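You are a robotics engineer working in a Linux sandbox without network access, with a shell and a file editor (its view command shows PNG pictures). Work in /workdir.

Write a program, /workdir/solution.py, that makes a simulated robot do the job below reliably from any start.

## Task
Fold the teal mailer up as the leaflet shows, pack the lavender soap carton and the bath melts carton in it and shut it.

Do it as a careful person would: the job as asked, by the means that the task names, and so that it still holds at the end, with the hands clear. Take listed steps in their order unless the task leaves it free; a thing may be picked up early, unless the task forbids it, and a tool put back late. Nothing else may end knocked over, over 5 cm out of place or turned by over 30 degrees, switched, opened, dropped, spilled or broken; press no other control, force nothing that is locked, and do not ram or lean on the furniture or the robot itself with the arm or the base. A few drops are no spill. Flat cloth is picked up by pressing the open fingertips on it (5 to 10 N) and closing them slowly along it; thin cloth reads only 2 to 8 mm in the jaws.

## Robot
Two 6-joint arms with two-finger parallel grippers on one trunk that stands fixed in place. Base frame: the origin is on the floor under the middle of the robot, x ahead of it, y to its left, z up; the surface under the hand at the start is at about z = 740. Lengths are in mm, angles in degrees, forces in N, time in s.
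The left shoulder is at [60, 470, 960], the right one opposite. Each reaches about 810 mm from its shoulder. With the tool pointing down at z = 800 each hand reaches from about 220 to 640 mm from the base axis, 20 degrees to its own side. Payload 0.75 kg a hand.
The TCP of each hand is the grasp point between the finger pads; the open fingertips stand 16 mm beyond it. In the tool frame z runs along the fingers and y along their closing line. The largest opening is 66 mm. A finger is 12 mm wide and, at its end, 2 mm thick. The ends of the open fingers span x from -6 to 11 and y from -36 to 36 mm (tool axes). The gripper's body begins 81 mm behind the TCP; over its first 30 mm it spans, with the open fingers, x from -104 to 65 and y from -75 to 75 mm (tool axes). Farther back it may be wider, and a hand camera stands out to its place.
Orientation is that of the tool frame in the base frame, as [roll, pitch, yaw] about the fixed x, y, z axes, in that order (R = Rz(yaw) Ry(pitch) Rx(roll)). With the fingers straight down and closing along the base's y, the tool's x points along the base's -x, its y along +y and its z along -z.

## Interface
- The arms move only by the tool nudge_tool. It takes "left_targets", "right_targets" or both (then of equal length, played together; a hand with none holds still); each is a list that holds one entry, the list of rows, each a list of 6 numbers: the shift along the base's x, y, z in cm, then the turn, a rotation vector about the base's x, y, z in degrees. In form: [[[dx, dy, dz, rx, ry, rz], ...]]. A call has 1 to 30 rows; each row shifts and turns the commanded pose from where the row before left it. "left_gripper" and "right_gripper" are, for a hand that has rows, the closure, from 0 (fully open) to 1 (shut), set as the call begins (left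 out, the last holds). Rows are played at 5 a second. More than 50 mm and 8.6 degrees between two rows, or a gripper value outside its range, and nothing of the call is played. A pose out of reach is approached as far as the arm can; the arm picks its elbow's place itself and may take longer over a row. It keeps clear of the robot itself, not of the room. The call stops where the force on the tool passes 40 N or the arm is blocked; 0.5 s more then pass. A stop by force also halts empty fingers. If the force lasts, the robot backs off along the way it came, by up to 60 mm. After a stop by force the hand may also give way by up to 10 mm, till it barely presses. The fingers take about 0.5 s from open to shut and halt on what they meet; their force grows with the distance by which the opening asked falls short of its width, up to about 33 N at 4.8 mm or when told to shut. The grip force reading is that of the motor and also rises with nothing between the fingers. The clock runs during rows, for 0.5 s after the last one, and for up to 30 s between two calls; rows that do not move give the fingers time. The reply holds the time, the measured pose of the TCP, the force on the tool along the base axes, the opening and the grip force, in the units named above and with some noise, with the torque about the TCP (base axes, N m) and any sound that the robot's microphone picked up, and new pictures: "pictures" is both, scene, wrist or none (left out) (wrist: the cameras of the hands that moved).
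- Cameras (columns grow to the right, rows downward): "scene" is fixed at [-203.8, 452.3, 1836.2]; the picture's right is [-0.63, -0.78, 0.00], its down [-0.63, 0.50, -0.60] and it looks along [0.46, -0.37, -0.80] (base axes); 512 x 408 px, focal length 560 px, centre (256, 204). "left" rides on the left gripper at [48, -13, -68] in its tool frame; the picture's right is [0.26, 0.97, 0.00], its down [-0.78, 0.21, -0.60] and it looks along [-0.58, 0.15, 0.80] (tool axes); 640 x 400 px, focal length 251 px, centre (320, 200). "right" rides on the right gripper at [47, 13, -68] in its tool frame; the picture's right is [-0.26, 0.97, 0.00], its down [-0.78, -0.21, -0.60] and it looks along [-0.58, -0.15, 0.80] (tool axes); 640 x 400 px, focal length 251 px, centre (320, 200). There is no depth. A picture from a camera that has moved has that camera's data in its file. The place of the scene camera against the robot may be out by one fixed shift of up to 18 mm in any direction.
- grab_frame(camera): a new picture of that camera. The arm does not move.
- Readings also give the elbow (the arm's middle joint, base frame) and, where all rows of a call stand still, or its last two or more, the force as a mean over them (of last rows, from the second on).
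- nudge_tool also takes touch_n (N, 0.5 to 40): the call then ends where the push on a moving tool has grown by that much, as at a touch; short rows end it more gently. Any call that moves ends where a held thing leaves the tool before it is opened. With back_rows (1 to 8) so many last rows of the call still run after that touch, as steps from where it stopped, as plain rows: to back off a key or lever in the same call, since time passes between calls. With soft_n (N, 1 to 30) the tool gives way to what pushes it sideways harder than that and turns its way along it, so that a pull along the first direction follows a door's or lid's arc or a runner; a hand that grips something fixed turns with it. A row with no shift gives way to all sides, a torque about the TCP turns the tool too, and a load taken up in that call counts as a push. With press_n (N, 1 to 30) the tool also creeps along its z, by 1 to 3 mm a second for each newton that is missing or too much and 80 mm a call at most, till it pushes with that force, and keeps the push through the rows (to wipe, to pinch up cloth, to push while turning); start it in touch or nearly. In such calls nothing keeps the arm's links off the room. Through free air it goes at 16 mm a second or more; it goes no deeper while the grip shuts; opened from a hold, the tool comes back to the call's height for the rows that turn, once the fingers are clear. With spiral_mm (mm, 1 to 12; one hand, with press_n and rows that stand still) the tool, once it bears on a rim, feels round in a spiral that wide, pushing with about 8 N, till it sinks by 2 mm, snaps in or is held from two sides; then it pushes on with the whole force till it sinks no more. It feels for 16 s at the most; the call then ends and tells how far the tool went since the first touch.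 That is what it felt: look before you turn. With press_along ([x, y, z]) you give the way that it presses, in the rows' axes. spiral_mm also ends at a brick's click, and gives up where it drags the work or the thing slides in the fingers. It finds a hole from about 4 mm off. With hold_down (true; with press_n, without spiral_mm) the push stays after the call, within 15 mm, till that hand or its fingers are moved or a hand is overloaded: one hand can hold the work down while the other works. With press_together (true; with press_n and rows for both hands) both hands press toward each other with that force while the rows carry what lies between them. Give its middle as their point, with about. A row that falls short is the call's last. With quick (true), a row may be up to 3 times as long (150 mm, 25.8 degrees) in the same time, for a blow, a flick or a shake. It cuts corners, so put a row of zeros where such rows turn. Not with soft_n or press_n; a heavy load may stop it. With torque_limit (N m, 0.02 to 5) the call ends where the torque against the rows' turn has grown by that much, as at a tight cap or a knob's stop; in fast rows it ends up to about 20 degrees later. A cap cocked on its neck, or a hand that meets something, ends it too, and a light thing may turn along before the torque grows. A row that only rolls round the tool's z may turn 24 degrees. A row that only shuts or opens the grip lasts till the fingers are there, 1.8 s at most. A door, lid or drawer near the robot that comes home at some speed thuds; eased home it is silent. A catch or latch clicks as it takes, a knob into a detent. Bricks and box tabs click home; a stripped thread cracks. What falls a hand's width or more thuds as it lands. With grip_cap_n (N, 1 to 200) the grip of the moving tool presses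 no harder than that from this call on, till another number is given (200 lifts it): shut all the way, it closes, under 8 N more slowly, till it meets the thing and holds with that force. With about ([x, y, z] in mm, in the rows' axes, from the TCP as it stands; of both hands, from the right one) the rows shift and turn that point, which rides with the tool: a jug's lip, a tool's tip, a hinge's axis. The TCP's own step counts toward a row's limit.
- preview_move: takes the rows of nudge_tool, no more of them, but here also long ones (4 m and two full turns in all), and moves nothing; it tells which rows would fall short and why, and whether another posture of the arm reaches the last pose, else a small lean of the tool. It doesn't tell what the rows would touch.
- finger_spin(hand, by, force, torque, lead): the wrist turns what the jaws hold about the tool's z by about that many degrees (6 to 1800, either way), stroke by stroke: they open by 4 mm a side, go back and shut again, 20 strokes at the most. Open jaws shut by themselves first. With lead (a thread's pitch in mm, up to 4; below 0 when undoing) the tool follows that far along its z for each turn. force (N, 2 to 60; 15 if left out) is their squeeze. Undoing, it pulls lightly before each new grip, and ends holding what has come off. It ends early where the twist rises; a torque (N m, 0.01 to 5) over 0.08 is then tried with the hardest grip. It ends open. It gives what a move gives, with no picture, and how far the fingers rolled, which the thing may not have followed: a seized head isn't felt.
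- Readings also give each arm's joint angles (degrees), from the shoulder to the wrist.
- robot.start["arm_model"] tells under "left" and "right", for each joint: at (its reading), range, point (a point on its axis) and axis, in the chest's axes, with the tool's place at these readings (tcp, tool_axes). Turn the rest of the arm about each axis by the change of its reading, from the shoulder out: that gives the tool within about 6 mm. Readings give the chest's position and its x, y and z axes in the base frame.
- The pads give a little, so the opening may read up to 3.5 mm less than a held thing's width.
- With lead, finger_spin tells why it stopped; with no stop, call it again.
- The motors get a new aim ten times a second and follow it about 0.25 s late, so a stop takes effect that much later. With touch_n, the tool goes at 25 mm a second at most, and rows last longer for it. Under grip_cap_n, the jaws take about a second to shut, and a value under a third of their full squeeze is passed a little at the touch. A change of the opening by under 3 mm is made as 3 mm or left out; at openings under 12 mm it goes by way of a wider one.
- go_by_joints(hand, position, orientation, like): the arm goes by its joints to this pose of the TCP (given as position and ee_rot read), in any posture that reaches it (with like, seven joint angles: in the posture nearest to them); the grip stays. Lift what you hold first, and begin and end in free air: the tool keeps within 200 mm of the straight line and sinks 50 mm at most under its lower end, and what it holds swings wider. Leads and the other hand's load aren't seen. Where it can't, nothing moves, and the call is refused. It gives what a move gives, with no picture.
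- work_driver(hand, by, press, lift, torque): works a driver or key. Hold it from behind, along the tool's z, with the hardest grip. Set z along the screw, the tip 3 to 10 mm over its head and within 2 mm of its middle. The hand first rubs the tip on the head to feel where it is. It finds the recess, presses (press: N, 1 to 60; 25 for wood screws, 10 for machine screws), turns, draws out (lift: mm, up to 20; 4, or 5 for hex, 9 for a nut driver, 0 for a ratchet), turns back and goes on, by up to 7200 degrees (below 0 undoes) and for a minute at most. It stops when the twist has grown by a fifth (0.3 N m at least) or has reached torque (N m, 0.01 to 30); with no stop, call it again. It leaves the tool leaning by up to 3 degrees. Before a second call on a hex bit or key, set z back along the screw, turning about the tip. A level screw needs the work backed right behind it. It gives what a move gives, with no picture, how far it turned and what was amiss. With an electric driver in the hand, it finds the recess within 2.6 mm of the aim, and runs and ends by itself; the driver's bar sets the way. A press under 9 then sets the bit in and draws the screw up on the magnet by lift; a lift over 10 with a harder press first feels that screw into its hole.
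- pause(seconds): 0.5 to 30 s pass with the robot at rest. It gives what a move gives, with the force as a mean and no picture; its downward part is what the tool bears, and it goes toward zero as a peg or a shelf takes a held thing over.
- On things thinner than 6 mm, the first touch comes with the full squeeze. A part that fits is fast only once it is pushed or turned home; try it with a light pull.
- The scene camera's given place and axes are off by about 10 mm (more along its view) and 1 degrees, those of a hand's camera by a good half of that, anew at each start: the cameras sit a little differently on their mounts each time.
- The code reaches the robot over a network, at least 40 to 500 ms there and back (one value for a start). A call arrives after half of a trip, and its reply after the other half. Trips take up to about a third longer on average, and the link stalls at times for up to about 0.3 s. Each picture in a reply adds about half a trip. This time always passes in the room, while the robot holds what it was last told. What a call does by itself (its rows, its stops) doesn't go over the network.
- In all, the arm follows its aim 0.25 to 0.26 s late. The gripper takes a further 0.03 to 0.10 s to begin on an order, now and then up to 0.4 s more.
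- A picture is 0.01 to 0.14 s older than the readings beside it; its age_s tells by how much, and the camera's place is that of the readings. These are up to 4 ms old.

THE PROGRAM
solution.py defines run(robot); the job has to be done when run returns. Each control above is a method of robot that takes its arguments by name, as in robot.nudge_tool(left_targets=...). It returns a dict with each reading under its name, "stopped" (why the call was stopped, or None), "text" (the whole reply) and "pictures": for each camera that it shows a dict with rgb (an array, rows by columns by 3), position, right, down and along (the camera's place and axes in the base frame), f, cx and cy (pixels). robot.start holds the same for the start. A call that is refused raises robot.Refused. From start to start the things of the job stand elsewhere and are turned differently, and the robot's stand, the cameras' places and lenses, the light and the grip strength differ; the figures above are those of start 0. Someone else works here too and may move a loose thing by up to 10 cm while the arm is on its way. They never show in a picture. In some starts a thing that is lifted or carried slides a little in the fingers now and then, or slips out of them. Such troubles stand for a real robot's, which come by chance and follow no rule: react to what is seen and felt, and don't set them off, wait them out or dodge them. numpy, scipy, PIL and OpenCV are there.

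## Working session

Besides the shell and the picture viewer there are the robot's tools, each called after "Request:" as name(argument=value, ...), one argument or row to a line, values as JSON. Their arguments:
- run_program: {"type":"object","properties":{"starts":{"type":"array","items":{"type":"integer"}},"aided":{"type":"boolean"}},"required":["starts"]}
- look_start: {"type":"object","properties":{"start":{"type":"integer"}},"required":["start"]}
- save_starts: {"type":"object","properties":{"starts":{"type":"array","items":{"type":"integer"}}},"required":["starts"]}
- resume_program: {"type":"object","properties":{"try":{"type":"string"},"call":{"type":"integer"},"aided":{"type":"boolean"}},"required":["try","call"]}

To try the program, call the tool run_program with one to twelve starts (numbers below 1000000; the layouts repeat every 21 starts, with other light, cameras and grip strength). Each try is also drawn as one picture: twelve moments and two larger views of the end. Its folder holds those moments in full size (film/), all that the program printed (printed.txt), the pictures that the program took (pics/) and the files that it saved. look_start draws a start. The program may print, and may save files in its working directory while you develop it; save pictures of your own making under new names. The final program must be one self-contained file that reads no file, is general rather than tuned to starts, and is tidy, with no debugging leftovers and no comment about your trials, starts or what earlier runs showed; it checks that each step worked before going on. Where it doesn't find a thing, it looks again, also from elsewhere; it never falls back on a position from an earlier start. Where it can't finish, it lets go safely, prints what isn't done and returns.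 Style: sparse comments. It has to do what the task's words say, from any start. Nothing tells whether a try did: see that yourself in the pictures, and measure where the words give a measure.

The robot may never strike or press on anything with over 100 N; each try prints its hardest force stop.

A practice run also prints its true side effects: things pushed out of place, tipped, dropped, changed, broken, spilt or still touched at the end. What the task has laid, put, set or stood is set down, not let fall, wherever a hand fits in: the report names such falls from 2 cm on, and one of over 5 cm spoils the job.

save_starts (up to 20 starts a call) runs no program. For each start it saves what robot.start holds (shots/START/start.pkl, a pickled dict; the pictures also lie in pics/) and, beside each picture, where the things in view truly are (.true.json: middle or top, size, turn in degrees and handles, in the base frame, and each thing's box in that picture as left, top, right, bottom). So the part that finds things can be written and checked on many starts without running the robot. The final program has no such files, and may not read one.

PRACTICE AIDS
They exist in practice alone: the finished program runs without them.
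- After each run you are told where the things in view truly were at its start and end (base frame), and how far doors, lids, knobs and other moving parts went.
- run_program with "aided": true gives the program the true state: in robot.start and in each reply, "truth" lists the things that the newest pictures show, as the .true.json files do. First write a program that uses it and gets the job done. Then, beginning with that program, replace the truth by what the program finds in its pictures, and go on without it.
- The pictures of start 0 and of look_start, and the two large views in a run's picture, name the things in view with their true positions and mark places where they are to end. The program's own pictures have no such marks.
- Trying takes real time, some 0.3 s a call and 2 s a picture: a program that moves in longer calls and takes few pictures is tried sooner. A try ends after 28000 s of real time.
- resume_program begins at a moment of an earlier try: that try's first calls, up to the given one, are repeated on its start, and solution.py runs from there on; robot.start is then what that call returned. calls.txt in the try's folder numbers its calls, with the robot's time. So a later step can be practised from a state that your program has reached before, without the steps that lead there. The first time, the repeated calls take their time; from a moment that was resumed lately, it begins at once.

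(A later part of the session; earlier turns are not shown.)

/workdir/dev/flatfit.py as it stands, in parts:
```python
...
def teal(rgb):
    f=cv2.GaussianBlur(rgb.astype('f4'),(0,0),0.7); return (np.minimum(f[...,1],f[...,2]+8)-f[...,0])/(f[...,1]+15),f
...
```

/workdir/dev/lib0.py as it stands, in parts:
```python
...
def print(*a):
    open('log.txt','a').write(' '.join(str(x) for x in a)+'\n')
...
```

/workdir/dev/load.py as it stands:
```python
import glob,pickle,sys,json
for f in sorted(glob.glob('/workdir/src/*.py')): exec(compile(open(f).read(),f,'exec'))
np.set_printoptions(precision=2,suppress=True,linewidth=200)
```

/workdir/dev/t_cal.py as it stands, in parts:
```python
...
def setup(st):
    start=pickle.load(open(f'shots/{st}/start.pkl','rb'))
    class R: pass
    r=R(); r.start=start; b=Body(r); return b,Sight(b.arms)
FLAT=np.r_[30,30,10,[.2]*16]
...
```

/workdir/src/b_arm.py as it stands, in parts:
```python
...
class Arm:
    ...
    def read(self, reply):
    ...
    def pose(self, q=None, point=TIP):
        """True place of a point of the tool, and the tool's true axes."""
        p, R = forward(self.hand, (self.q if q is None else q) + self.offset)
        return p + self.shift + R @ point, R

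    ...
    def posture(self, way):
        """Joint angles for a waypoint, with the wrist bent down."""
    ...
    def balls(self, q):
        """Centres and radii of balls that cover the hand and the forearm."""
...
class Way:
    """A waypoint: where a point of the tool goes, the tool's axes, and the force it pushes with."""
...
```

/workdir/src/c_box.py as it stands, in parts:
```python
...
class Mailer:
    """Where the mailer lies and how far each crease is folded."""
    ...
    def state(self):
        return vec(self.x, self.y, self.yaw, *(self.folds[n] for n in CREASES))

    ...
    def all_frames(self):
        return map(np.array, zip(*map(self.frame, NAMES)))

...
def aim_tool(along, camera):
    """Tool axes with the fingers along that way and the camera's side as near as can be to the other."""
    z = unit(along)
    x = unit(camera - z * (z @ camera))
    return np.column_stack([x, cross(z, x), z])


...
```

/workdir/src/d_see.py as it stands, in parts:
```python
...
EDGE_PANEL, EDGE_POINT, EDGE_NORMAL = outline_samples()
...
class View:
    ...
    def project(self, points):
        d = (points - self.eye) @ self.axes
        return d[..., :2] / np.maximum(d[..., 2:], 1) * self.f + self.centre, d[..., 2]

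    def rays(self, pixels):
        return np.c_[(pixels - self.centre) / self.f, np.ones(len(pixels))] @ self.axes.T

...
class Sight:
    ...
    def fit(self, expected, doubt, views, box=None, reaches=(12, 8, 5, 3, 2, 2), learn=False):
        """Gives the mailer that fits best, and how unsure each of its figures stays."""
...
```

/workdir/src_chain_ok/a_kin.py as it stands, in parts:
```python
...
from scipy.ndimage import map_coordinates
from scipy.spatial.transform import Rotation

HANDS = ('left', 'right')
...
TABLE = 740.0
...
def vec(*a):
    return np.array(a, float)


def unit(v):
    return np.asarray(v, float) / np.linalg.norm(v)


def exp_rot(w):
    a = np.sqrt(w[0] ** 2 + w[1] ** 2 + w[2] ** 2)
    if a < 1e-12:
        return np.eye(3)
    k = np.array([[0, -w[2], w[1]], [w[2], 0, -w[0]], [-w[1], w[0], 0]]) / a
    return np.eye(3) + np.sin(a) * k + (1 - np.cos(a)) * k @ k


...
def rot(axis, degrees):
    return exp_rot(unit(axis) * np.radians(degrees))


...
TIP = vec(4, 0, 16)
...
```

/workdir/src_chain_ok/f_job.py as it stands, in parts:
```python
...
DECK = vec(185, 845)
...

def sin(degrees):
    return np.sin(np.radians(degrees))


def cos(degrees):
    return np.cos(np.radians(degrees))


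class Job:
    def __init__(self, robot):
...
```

```bash
cd /workdir; df -h /workdir | tail -1; cat >> src/d_see.py <<'E'


def search(views, box, xs, ys, yaws):
    """The place, of all those given, where the most of a mailer folded like this one falls on teal."""
    p, R = (a[EDGE_PANEL[::5]] for a in Mailer(0, 0, 0, box.folds).all_frames())
    points = p + np.einsum('nij,nj->ni', R[:, :, :2], (EDGE_POINT - 12 * EDGE_NORMAL)[::5])
    places = np.array([(x, y, 0) for x in xs for y in ys])
    scores = np.zeros((len(yaws), len(places)))
    for view in views:
        kind = np.pad(view.kind, 1)
        for score, yaw in zip(scores, yaws):
            x = view.project(places[:, None] + points @ rot(Z, yaw).T)[0] + 1.5
            x = np.clip(x, 0, np.array(kind.shape[::-1]) - 1).astype(int)
            score += kind[x[..., 1], x[..., 0]].mean(1)
    turn, place = np.unravel_index(scores.argmax(), scores.shape)
    return Mailer(*places[place, :2], yaws[turn], box.folds)


class Carton:
    """A carton, told by its colour: size across, along and up, and its place once it has been seen."""

    def __init__(self, name, size, coloured):
        self.name, self.size, self.coloured = name, vec(*size), coloured
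        self.x = self.y = self.yaw = None

    def outline(self, view, pose):
        corners = np.array([(x, y, z) for x in (-0.5, 0.5) for y in (-0.5, 0.5) for z in (0, 1)]) * self.size
        return view.project(corners @ rot(Z, pose[2]).T + (pose[0], pose[1], TABLE))[0]

    def blobs(self, view):
        """Pixels of each patch of this colour, the largest first."""
        mask = cv2.morphologyEx(self.coloured(*np.moveaxis(view.rgb, 2, 0)).astype('u1'), cv2.MORPH_OPEN, np.ones((2, 2)), anchor=(0, 0))
        count, labels = cv2.connectedComponents(cv2.dilate(mask, np.ones((9, 9))))
        patches = [np.argwhere((labels == k) & (mask > 0))[:, ::-1] + 1 for k in range(1, count)]
        return sorted((p for p in patches if len(p) > 40), key=len, reverse=True)

    def sightings(self, view):
        """Poses on the table whose outline fits a patch, each with its misfit in mm."""
        ways = np.array([(cos(a), sin(a)) for a in range(0, 360, 10)])
        for pixels in self.blobs(view)[:3]:
            ray = view.rays(pixels.mean(0, keepdims=True))[0]
            depth = (TABLE + self.size[2] - view.eye[2]) / ray[2]
            x, y, _ = view.eye + depth * ray
            if depth < 0 or not (150 < x < 700 and abs(y) < 600):
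                continue
            seen = (pixels @ ways.T).max(0)

            def gaps(pose):
                return ((self.outline(view, pose) @ ways.T).max(0) - seen) * depth / view.f
            best = min((least_squares(gaps, (x, y, yaw), loss='soft_l1') for yaw in (0, 45, 90, 135)), key=lambda f: f.cost)
            yield np.abs(best.fun).mean(), best.x

    def find(self, views, within):
        found = sorted((s for view in views for s in self.sightings(view) if s[0] < within), key=lambda s: s[0])
        if found:
            self.x, self.y, self.yaw = found[0][1]
        return bool(found)


def lavender(r, g, b):
    return (b > 1.25 * g + 4) & (r > 1.05 * g + 2)


def yellow(r, g, b):
    return (b < 0.55 * g - 3) & (g > 0.68 * r) & (r > g) & (g > 45)
E
python3 - <<'E'
s=open('/workdir/src/a_kin.py').read()
s=s.replace("from scipy.spatial","from scipy.optimize import least_squares\nfrom scipy.spatial")
s=s.replace("def exp_rot(w):",'''def sin(degrees):
    return np.sin(np.radians(degrees))


def cos(degrees):
    return np.cos(np.radians(degrees))


def exp_rot(w):''')
open('/workdir/src/a_kin.py','w').write(s)
s=open('/workdir/src/f_job.py').read()
s=s.replace('''def sin(degrees):
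    return np.sin(np.radians(degrees))


def cos(degrees):
    return np.cos(np.radians(degrees))


''','')
open('/workdir/src/f_job.py','w').write(s)
E
cat > dev/t_find.py <<'E'
exec(open('/workdir/dev/t_cal.py').read().split('for st,')[0])
C=[Carton('lavender soap carton',(52,76,19),lavender),Carton('bath melts carton',(46,70,18),yellow)]
np.set_printoptions(precision=1)
tiles=[]
for st in range(21):
    T={}
    for f in glob.glob(f'shots/{st}/pics/*.true.json'): T.update({x['name']:x for x in json.load(open(f))['things']})
    b,S=setup(st); P=b.robot.start['pictures']; views=[S.view(P['scene'])]+[S.view(P[h],b.arms[h]) for h in HANDS]
    t=time.time(); box=search(views,Mailer(0,0,0),range(190,520,20),range(-280,281,20),range(-180,180,10)); t=time.time()-t
    m=T['teal mailer']; tr=vec(*m['centre'][:2],m['yaw'])
    b2,sd=S.fit(box,FLAT,views,reaches=(40,30,25,20,15,10,7,5,3,2,2,2),learn=True)
    out=f'{st} {t:.1f}s {box.state()[:3]-tr} {b2.state()[:3]-tr} {[(len(v.gap),round(float(np.median(abs(v.gap))),1)) for v in views if len(v.gap)]}'
    for c in C:
        m=T[c.name]; out+=' |'
        for k,v in enumerate(views):
            for e,p in c.sightings(v): out+=f" {'slr'[k]}:{e:.1f}({p[0]-m['centre'][0]:.0f},{p[1]-m['centre'][1]:.0f},{(p[2]-m['yaw']+90)%180-90:.0f})"
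    print(out)
    x,y=np.meshgrid(np.arange(900,0,-4.),np.arange(800,-800,-4.),indexing='ij'); px=views[0].project(np.stack([x,y,x*0+740],-1))[0].astype('f4')
    im=cv2.remap(P['scene']['rgb'],px[...,0],px[...,1],1)
    for X_,Y_ in((350,410),(350,-410),(350,470),(350,-470),(600,0),(120,0)): cv2.circle(im,((800-Y_)//4,(900-X_)//4),2,(255,0,0),-1)
    tiles.append(im)
cv2.imwrite('tmp/m.png',np.vstack([np.hstack(tiles[i:i+4]) for i in range(0,20,4)])[...,::-1])
E
python3 dev/t_find.py
```

```text
/dev/vda        252G  2.3G   79G   3% /
0 0.7s [14. -1. -4.] [-5.5 -1.9  0.1] [(200, 0.1), (102, 0.2), (130, 0.2)] | s:15.1(-6,-18,-70) l:16.3(38,34,-5) l:17.4(-2,-3,-4) r:9.6(-3,-8,-0) | s:15.4(1,-2,13) r:2.9(-2,-3,2)
1 0.6s [-5. 16. -3.] [-4.9 -1.4  0.2] [(290, 0.1), (163, 0.2), (168, 0.1)] | s:6.0(-3,6,-10) l:9.4(9,-6,87) | s:3.6(-2,-1,1) r:4.5(1,-4,0)
2 0.5s [  0. -16.   4.] [ -7.5 -14.9   0.4] [(214, 0.1), (111, 0.2), (67, 0.1)] | s:3.0(-6,-16,-2) | s:5.2(-9,-20,-19) r:2.3(-5,-15,1)
3 0.5s [ 7. 12.  0.] [-3.9 -0.3  0.5] [(224, 0.1), (96, 0.1), (136, 0.2)] | s:3.1(-4,-0,-2) l:14.8(-4,5,1) l:19.4(53,49,1) | s:3.4(1,-2,-18) l:16.7(2,10,-36) r:14.8(-1,-3,-10) r:14.9(58,-4,-10)
4 0.7s [ 16. -14.  -3.] [1.4 4.6 0.1] [(234, 0.1), (69, 0.1), (180, 0.1)] | l:24.1(51,-22,-49) | s:3.8(3,6,-1) s:20.3(-355,377,72) l:27.0(4,8,-51) r:4.1(5,4,-5)
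5 0.8s [ -6. -17.   3.] [ 0.8 -1.5 -0.1] [(261, 0.1), (105, 0.3), (156, 0.2)] | s:2.8(1,-3,3) l:14.5(8,-12,-43) l:23.9(59,36,-31) | s:9.1(14,-5,-35) l:31.6(25,35,6) r:18.6(5,1,9) r:17.4(48,-33,14)
6 0.7s [ -6. -21.   4.] [ 1.8 -3.1  0.1] [(240, 0.1), (128, 0.2), (68, 0.2)] | s:2.2(6,-6,-4) l:3.0(7,-3,3) | s:9.7(13,-15,-84) r:2.3(2,-2,-1)
7 0.8s [10.  9.  2.] [-1.7  5.6  0.8] [(245, 0.2), (126, 0.2), (114, 0.3)] | s:2.8(-4,5,3) l:3.1(-2,9,2) r:28.1(26,-36,-77) | s:3.8(5,7,-14) r:2.5(3,10,0)
8 0.6s [ -9. -17.  -5.] [-1.4 -3.  -0.8] [(248, 0.1), (197, 0.2), (9, 0.1)] | s:3.3(2,-7,-2) l:3.6(4,-5,7) | s:5.4(-2,-9,27) l:6.2(-3,7,-58) l:17.2(-334,806,53) r:2.8(-3,18,-1)
9 0.5s [ -6. -26.   3.] [-1.  -2.4 -0.4] [(184, 0.1), (111, 0.2), (148, 0.2)] | s:2.6(0,-3,-1) l:2.5(1,-0,2) | s:19.8(1,-12,-46) r:2.4(-0,-5,-2)
10 0.7s [-15.   5.  -3.] [-12.2   4.   -0.7] [(241, 0.1), (82, 0.3), (132, 0.2)] | s:2.4(-9,0,-2) l:14.9(-7,1,-4) l:15.9(46,31,-6) r:27.4(-6,10,5) | s:5.1(-14,-2,-6) r:14.9(-13,3,-1) r:18.3(16,-51,6)
11 0.7s [ 4.  9. -1.] [ 0.9  0.4 -0.2] [(262, 0.1), (126, 0.2), (136, 0.2)] | s:3.2(2,-3,-2) l:13.5(-6,10,-35) | s:16.1(-2,-8,-8) l:6.2(22,1003,-64) r:2.7(2,-2,-0)
12 0.6s [ 82. -11. 106.] [ 79.8 -20.9 107.4] [(26, 0.5), (21, 0.6), (5, 1.5)] | s:2.7(14,4,-4) l:3.3(-11,-26,6) | s:5.7(19,-12,-12) l:18.9(-53,965,44) l:13.2(192,982,84) r:1.4(-4,32,-5)
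13 0.5s [-13.  18.  -1.] [ 2.4  9.3 -0.3] [(285, 0.1), (112, 0.1), (166, 0.2)] | s:4.3(5,12,6) l:5.9(1,20,-32) | s:20.2(7,3,-20) r:25.3(55,35,73)
14 0.6s [  2. -10.   1.] [ 2.7 -0.9 -0.6] [(271, 0.1), (174, 0.2), (166, 0.2)] | s:2.6(5,-4,-0) l:14.4(5,4,11) l:27.0(63,51,17) | s:5.2(2,-3,-80) l:19.8(24,19,-63) r:3.7(4,-4,-5)
15 0.6s [ 2. 21. -4.] [ 5.2 -4.4 -0.2] [(302, 0.1), (159, 0.2)] | s:4.1(6,2,1) r:11.9(6,15,74) | s:14.3(6,-3,-0) r:3.7(9,-6,2)
16 0.8s [-17. -15.   2.] [-3.9  6.4 -1.9] [(199, 0.1), (129, 0.3), (172, 0.2)] | s:6.0(9,9,6) l:2.5(12,6,-2) | s:22.1(11,-4,68) r:15.7(-9,5,3) r:15.5(24,-43,5)
17 0.8s [-38.   0.   0.] [ 1.8 -0.2 -0.1] [(221, 0.1), (163, 0.2), (110, 0.2)] | s:24.2(30,-3,-29) l:5.0(5,-0,-4) | s:19.1(10,-14,78) s:22.0(1,39,78) r:2.9(0,-2,1)
18 0.5s [ 18. -24.  -3.] [-2.9 -3.3 -0. ] [(234, 0.2), (138, 0.2), (105, 0.2)] | s:20.4(27,2,-70) s:27.8(19,-61,-72) l:3.5(2,-1,-1) r:24.9(17,-34,-9) | s:15.2(2,-7,4) l:16.2(45,983,-64) l:20.0(13,1021,-61) r:16.6(1,-4,1) r:19.4(36,-54,10)
19 0.6s [ 55.  67. 232.] [ 54.2  59.4 235.4] [(56, 0.5), (10, 0.6), (12, 0.6)] | s:4.6(19,30,-6) l:2.5(12,6,3) | r:17.3(-11,4,1) r:16.9(38,-31,1)
20 0.6s [14. -1. -1.] [ 1.   4.6 -0.4] [(268, 0.2), (136, 0.2), (83, 0.2)] | s:20.1(-4,5,17) s:20.3(37,51,7) l:2.8(6,4,-1) | s:29.2(-15,29,60) r:2.3(1,1,-0)
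```

View /workdir/tmp/m.png

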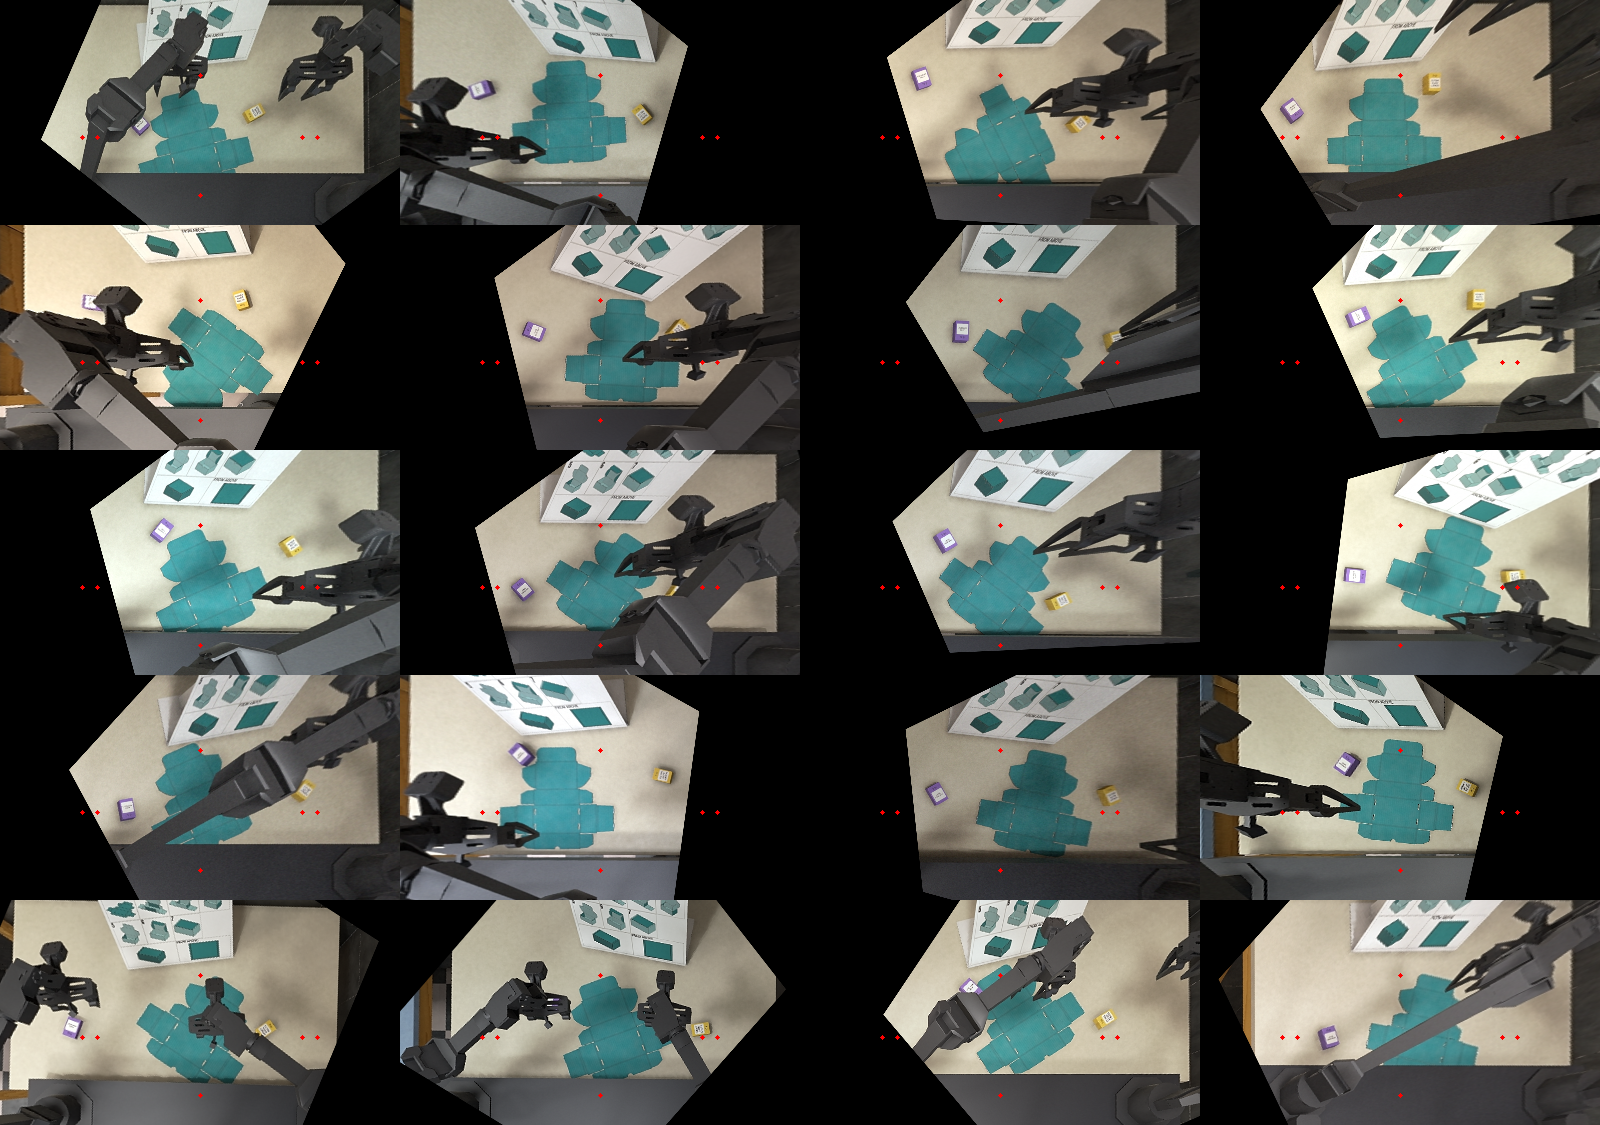

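```bash
cd /workdir; cat > dev/t_cm.py <<'E'
exec(open('/workdir/dev/t_find.py').read().split('for st in')[0])
sizes=set()
for st in range(21):
    T={}
    for f in glob.glob(f'shots/{st}/pics/*.true.json'): T.update({x['name']:x for x in json.load(open(f))['things']})
    sizes|={(n,tuple(T[n]['size'])) for n in T if 'size' in T[n]}
print(sizes)
for st,k,ci in ((0,2,1),(1,0,1),(3,0,1),(7,0,1),(7,2,1),(8,0,1),(14,0,1),(14,2,1),(15,0,1),(15,2,1),(11,2,1),(12,2,1),(2,0,0),(6,1,0),(7,1,0),(9,1,0),(18,1,0),(16,0,0)):
    b,S=setup(st); P=b.robot.start['pictures']; views=[S.view(P['scene'])]+[S.view(P[h],b.arms[h]) for h in HANDS]
    v=views[k]; c=C[ci]; px=c.blobs(v)[0]; e,p=next(c.sightings(v)); m=px.mean(0).astype(int)
    im=cv2.resize(cv2.copyMakeBorder(P[('scene','left','right')[k]]['rgb'],40,40,40,40,0)[m[1]+8:m[1]+72,m[0]+8:m[0]+72],None,fx=4,fy=4,interpolation=0)
    f=lambda x:((x-m+32.5)*4).round().astype('i4')
    for q in f(px): cv2.circle(im,tuple(map(int,q)),0,(255,0,0),-1)
    cv2.polylines(im,[cv2.convexHull(f(c.outline(v,p)))],True,(0,0,255))
    tiles.append(im); print(st,k,np.median(v.rgb[px[:,1],px[:,0]],0),np.median(v.rgb[v.kind<0],0))
cv2.imwrite('tmp/m.png',np.vstack([np.hstack(tiles[i:i+6]) for i in range(0,18,6)])[...,::-1])
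E
python3 dev/t_cm.py
```

```text
{('teal mailer inside', (142.0, 86.0)), ('teal mailer', (186.0, 113.0, 3.0)), ('bath melts carton', (46.0, 70.0, 18.0)), ('lavender soap carton', (52.0, 76.0, 19.0))}
0 2 [208.  170.8  73. ] [191.8 174.9 149.9]
1 0 [162.5 137.4  60.1] [169.4 163.9 150. ]
3 0 [166.3 129.8  56.1] [190.2 176.5 149.6]
7 0 [180.6 150.1  67.1] [226.5 221.4 190.2]
7 2 [217.8 179.3  72.7] [206.  187.4 153.3]
8 0 [194.1 173.7  83.3] [214.5 217.4 199. ]
14 0 [129.6 104.6  46.5] [152.4 144.4 127.3]
14 2 [247.3 210.3  94.2] [231.5 217.7 192.6]
15 0 [143.7 120.1  48.7] [170.1 164.3 143.1]
15 2 [169.7 145.   61.3] [190.2 186.3 160.8]
11 2 [250.8 216.7  86.6] [221.3 208.7 176.5]
12 2 [205.  173.6  71.2] [180.7 169.1 149.2]
2 0 [150.4 115.6 174.6] [198.3 184.9 158.6]
6 1 [124.8  94.2 142.2] [169.7 154.  134.3]
7 1 [165.9 131.7 193.3] [225.6 218.5 190.8]
9 1 [108.2  82.7 133. ] [194.5 180.  163. ]
18 1 [160.4 126.  187.6] [217.5 210.2 185.7]
16 0 [151.3 123.2 181.9] [164.  155.2 136.6]
```

View /workdir/tmp/m.png

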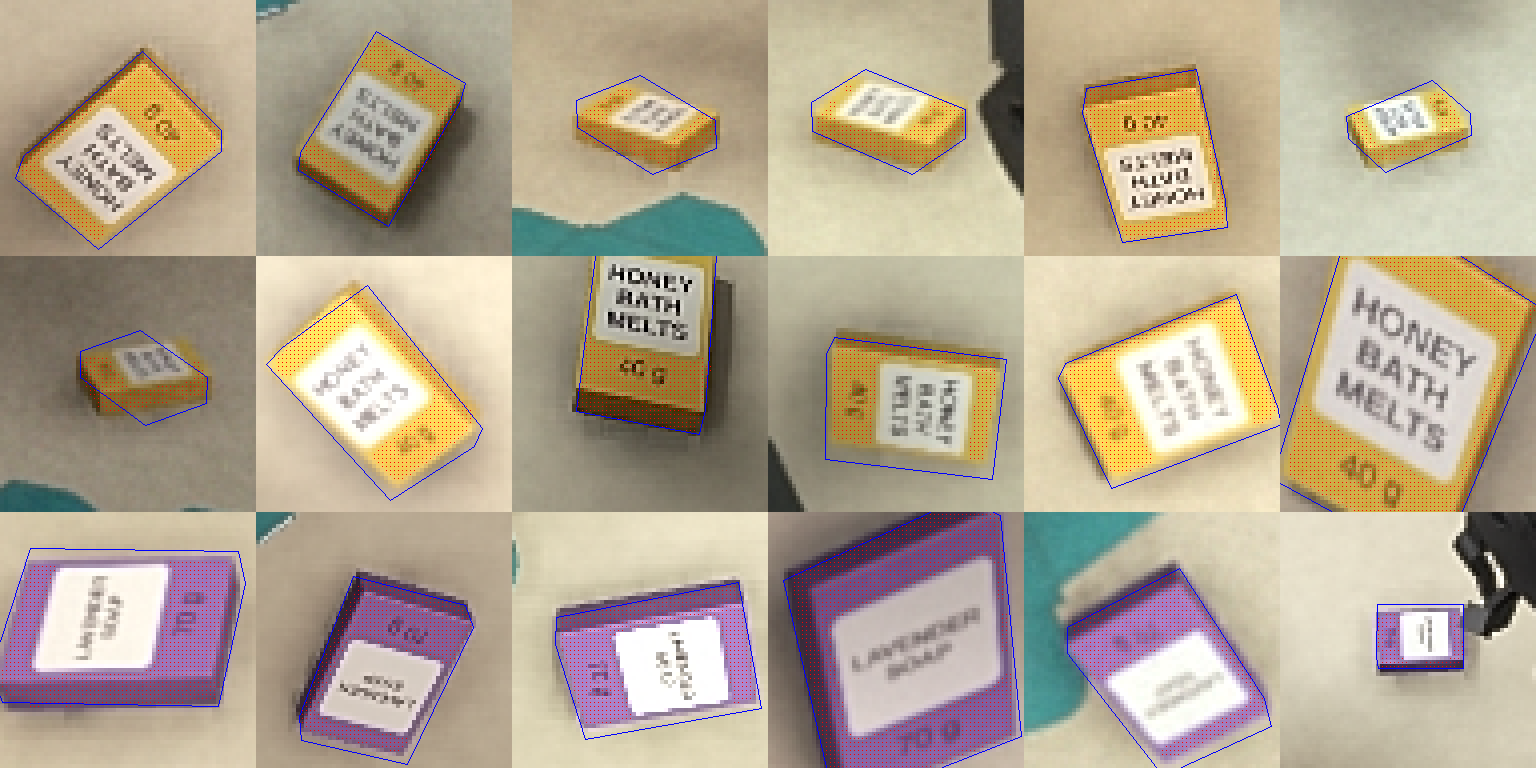

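```bash
cd /workdir; python3 - <<'E'
s=open('src/d_see.py').read()
a=s.index("    def blobs(self, view):"); b=s.index("    def sightings")
s=s[:a]+'''    def blobs(self, view):
        """Pixels of each patch of this colour, the largest first."""
        tint = self.tint(*np.moveaxis(view.rgb, 2, 0))
        sure = cv2.morphologyEx((tint > 0.65).astype('u1'), cv2.MORPH_OPEN, np.ones((3, 3)))
        count, labels = cv2.connectedComponents(cv2.dilate(sure, np.ones((5, 5))) | (tint > 0.38))
        patches = [np.argwhere((labels == k) & (tint > 0.38))[:, ::-1] for k in np.unique(labels[sure > 0])]
        return sorted((p for p in patches if len(p) > 60), key=len, reverse=True)

'''+s[b:]
s=s.replace("count, labels = cv2.connectedComponents(cv2.dilate(sure, np.ones((5, 5))) | (tint > 0.38))","labels = cv2.connectedComponents(cv2.dilate(sure, np.ones((5, 5))) | (tint > 0.38))[1]")
s=s.replace("size, coloured):","size, tint):").replace("self.coloured = name, vec(*size), coloured","self.tint = name, vec(*size), tint")
s=s.replace("seen = (pixels @ ways.T).max(0)","seen = (pixels @ ways.T).max(0) + 0.5")
a=s.index("def lavender")
s=s[:a]+'''def lavender(r, g, b):
    return (np.minimum(r + b, 2 * r + 0.3 * g) / 2 - g) / (g + 12) * (b > 0.9 * g) * 2.9 + 0.1


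def yellow(r, g, b):
    return ((g - b) / (g + 6) - 0.14) * (g > 0.66 * r) * (r > g) * 2.4
'''
open('src/d_see.py','w').write(s)
E
python3 dev/t_find.py | sed 's/.*\] |/|/' | sed -E 's/ [slr]:([1-9][0-9]|[7-9])\.[0-9]\([^)]*\)//g'
```

```text
| l:1.0(-5,-2,0) | s:0.9(-4,-3,-1) r:0.6(-4,-2,-0)
| s:1.9(-3,3,-3) | s:1.2(-4,-2,-0) r:1.2(-3,-3,-1)
| s:0.8(-7,-15,-1) | s:5.8(-10,-14,-7) r:0.4(-7,-14,0)
| s:1.0(-6,1,-1) l:0.9(-7,4,0) | s:0.5(-1,-0,-0) r:0.7(-1,1,0)
| | s:0.8(2,5,-1) r:0.7(2,4,1)
| s:0.5(1,-1,0) l:4.3(4,-3,-6) | s:4.3(12,-0,-32) r:0.8(2,-2,-1)
| s:0.7(5,-5,-1) l:0.6(5,-4,-1) | s:5.7(10,4,-74) r:0.6(1,-1,-0)
| s:1.0(-5,7,1) l:1.2(-5,8,1) | s:0.5(2,8,-0) r:0.4(2,10,2)
| s:1.2(1,-5,-0) l:1.2(1,-4,0) | s:1.2(-2,-7,1) l:4.7(-4,8,-53) r:0.7(-5,18,1)
| s:0.6(-0,-3,-0) l:0.5(-0,-1,0) | r:0.6(-1,-3,1)
| s:0.9(-10,2,-1) l:1.4(-11,2,-0) | s:1.1(-14,2,-2) r:0.4(-14,4,-0)
| s:1.3(2,-0,-2) | s:1.9(-1,-2,1) r:0.5(0,-1,-1)
| s:0.6(13,4,-0) l:1.6(-13,-26,3) | r:0.6(-5,32,-4)
| s:1.6(5,10,1) l:3.1(4,10,-2) | s:1.3(2,7,1)
| s:0.7(5,-2,0) l:4.1(7,2,3) | s:1.0(1,-5,-0) r:0.7(2,-3,-1)
| s:1.4(5,-2,-2) | s:1.1(6,-4,1) r:0.9(6,-5,2)
| s:1.7(10,8,-4) l:0.9(11,5,-2) | r:0.7(-12,3,-1)
| l:1.5(4,-2,-0) | s:1.0(-0,-1,0) r:0.9(-1,-0,-1)
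| l:1.4(-1,-2,1) | r:0.6(-2,-5,-1)
| s:1.2(18,32,-1) l:1.2(10,6,1) | r:1.3(-14,4,3)
| s:1.5(3,3,-2) l:1.0(4,3,-0) | r:0.5(-0,1,-1)
```

```bash
cd /workdir; cat > dev/t_look.py <<'E'
exec(open('/workdir/dev/t_cal.py').read().split('for st,')[0])
import itertools
b,S=setup(0); a=b.arms['right']; a.width=66; print(a.camera[0])
np.set_printoptions(precision=2)
def look(eye,target,side):
    d=unit(vec(-.30,-.1,.95)); los=unit(vec(*target)-eye)
    R=aim_tool(los,vec(*side))@aim_tool(d,X).T
    q=a.posture(Way(vec(*eye)+R@(TIP-a.camera[0]),R)); print(eye,side,q.round(),a.pose(q)[0].round(),R[:,2],round(clear(q))); return q.round()
def clear(q):
    c,r=a.balls(q)
    return min((c[:,2]-r).min()-790,(-c[:,1]-r).min()-35,(np.linalg.norm(np.maximum(c[:,[0,2]]-DECK,0),axis=1)-r).min()-35,570-(c[:,0]+r).max())
for eye in((340,-290,1000),(400,-300,1020),(300,-250,1050),(290,-140,1100),(380,-170,1130)):
    for side in((0,0,-1),(0,0,1),(-1,0,0),(1,0,0)):
        try: look(eye,(405,0,800),side)
        except Failed: pass
C,GG=pickle.load(open('tmp/cand.pkl','rb'))
Q=[C[k][0].round() for k in (281,178,496,290,283,29,139)]
D=np.array([[np.abs(p-q).max()+40*max(0,-min(clear(x) for x in np.linspace(p,q,10))) for p in Q] for q in Q])
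o=min(itertools.permutations(range(7)),key=lambda o:sum(D[i,j] for i,j in zip(o,o[1:])))
for i,j in zip(o,o[1:]+o[-1:]): print(Q[i].astype(int).tolist(),round(D[i,j]),round(min(clear(x) for x in np.linspace(Q[i],Q[j],10))))
E
python3 dev/t_look.py; python3 - <<'E'
import pickle
for st in range(21):
    s=pickle.load(open(f'/workdir/shots/{st}/start.pkl','rb')); print(s['pictures']['scene']['position'].round() if hasattr(s['pictures']['scene']['position'],'round') else [round(x) for x in s['pictures']['scene']['position']],round(s['pictures']['scene']['f']),round(s['pictures']['left']['f']),end='; ')
E
```

```text
[ 46.97  12.86 -67.69]
(340, -290, 1000) (0, 0, -1) [ 24.  -1. 117.  44.  54. -79.] [ 363. -207.  961.] [ 0.03  0.63 -0.78] 127
(340, -290, 1000) (0, 0, 1) [ 13.   5. 146. 110.  61.  27.] [ 351. -222.  935.] [ 0.31  0.91 -0.28] 63
(340, -290, 1000) (-1, 0, 0) [ 10.  12. 119.  69.  70. -31.] [ 372. -219.  946.] [-0.12  0.87 -0.47] 67
(340, -290, 1000) (1, 0, 0) [ 34. -15. 144.  96.  17. 142.] [ 342. -210.  949.] [ 0.47  0.66 -0.59] 91
(400, -300, 1020) (0, 0, -1) [ 20.   9. 100.  39.  69. -85.] [ 405. -215.  977.] [-0.09  0.59 -0.8 ] 69
(400, -300, 1020) (0, 0, 1) [  6.  11. 128.  87.  67.  42.] [ 397. -234.  952.] [ 0.12  0.94 -0.32] 91
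(400, -300, 1020) (-1, 0, 0) [  9.  22.  98.  60.  84. -20.] [ 417. -227.  962.] [-0.29  0.83 -0.48] 5
(400, -300, 1020) (1, 0, 0) [ 21.  -8. 130.  65.  37. 164.] [ 386. -222.  968.] [ 0.31  0.7  -0.64] 138
(300, -250, 1050) (0, 0, -1) [ 36.  -6. 111.  25.  54. -44.] [ 334. -178.  998.] [ 0.1   0.5  -0.86] 107
(300, -250, 1050) (0, 0, 1) [ 33. -17. 149. 118.  29.  44.] [ 319. -195.  975.] [ 0.44  0.79 -0.42] 58
(300, -250, 1050) (-1, 0, 0) [ 21.  -3. 121.  59.  58. -11.] [ 342. -193.  987.] [-0.02  0.78 -0.63] 110
(300, -250, 1050) (1, 0, 0) [ 55. -20. 137. -32.  17. -82.] [ 312. -181.  986.] [ 0.56  0.51 -0.66] 116
(290, -140, 1100) (0, 0, -1) [51. 11. 80.  6. 75. -1.] [ 332.  -95. 1028.] [ 0.07  0.25 -0.97] -4
(290, -140, 1100) (0, 0, 1) [  63.  -11.  123.  -38.   25. -137.] [ 309. -110. 1012.] [ 0.55  0.51 -0.66] 48
(290, -140, 1100) (-1, 0, 0) [43.  3. 97. 25. 60. 34.] [ 335. -108. 1023.] [ 0.03  0.52 -0.86] 40
(290, -140, 1100) (1, 0, 0) [ 70.  -1. 107. -37.  52. -82.] [ 306.  -97. 1017.] [ 0.59  0.24 -0.77] 7
(380, -170, 1130) (0, 0, -1) [ 42.  25.  54.  11.  97. -38.] [ 392. -114. 1054.] [-0.08  0.19 -0.98] -11
(380, -170, 1130) (0, 0, 1) [ 33.  -4. 108.  40.  45. 113.] [ 380. -140. 1040.] [ 0.21  0.68 -0.7 ] 96
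(380, -170, 1130) (-1, 0, 0) [29. 19. 71. 36. 86. 25.] [ 402. -131. 1046.] [-0.23  0.54 -0.81] 25
(380, -170, 1130) (1, 0, 0) [  50.    0.   95.   -5.   56. -122.] [ 371. -123. 1048.] [ 0.36  0.33 -0.87] 41
[17, 34, 102, 57, 71, 111] 167 15
[35, 41, 84, 6, 102, -56] 80 10
[3, 12, 145, 86, 49, -56] 68 12
[34, 39, 77, 33, 57, -122] 133 13
[39, 28, 97, 3, 25, 11] 72 24
[74, -7, 136, -69, 54, -9] 65 5
[58, 36, 98, -52, 60, -74] 0 5
[-204.  452. 1836.] 560 251; [ 274. -456. 1479.] 421 251; [ 256.  686. 1387.] 527 251; [ -45.  780. 1343.] 531 251; [ 257. -540. 1480.] 373 251; [ 246.  608. 1448.] 446 251; [ 127.  559. 1311.] 560 251; [ 186.  618. 1362.] 540 251; [ 229.  539. 1471.] 437 251; [ 175.  609. 1453.] 459 251; [ 206.  685. 1297.] 560 251; [ 441.  594. 1429.] 455 251; [-112.  794. 1629.] 560 251; [ 307. -541. 1492.] 429 251; [ 342.  633. 1370.] 495 251; [ 250. -620. 1396.] 471 251; [ 196.  -83. 1772.] 318 251; [  74. -428. 1972.] 560 251; [-122.  446. 1774.] 560 251; [-262. 1207. 1693.] 560 251; [ 246. -337. 1707.] 454 251; 
```

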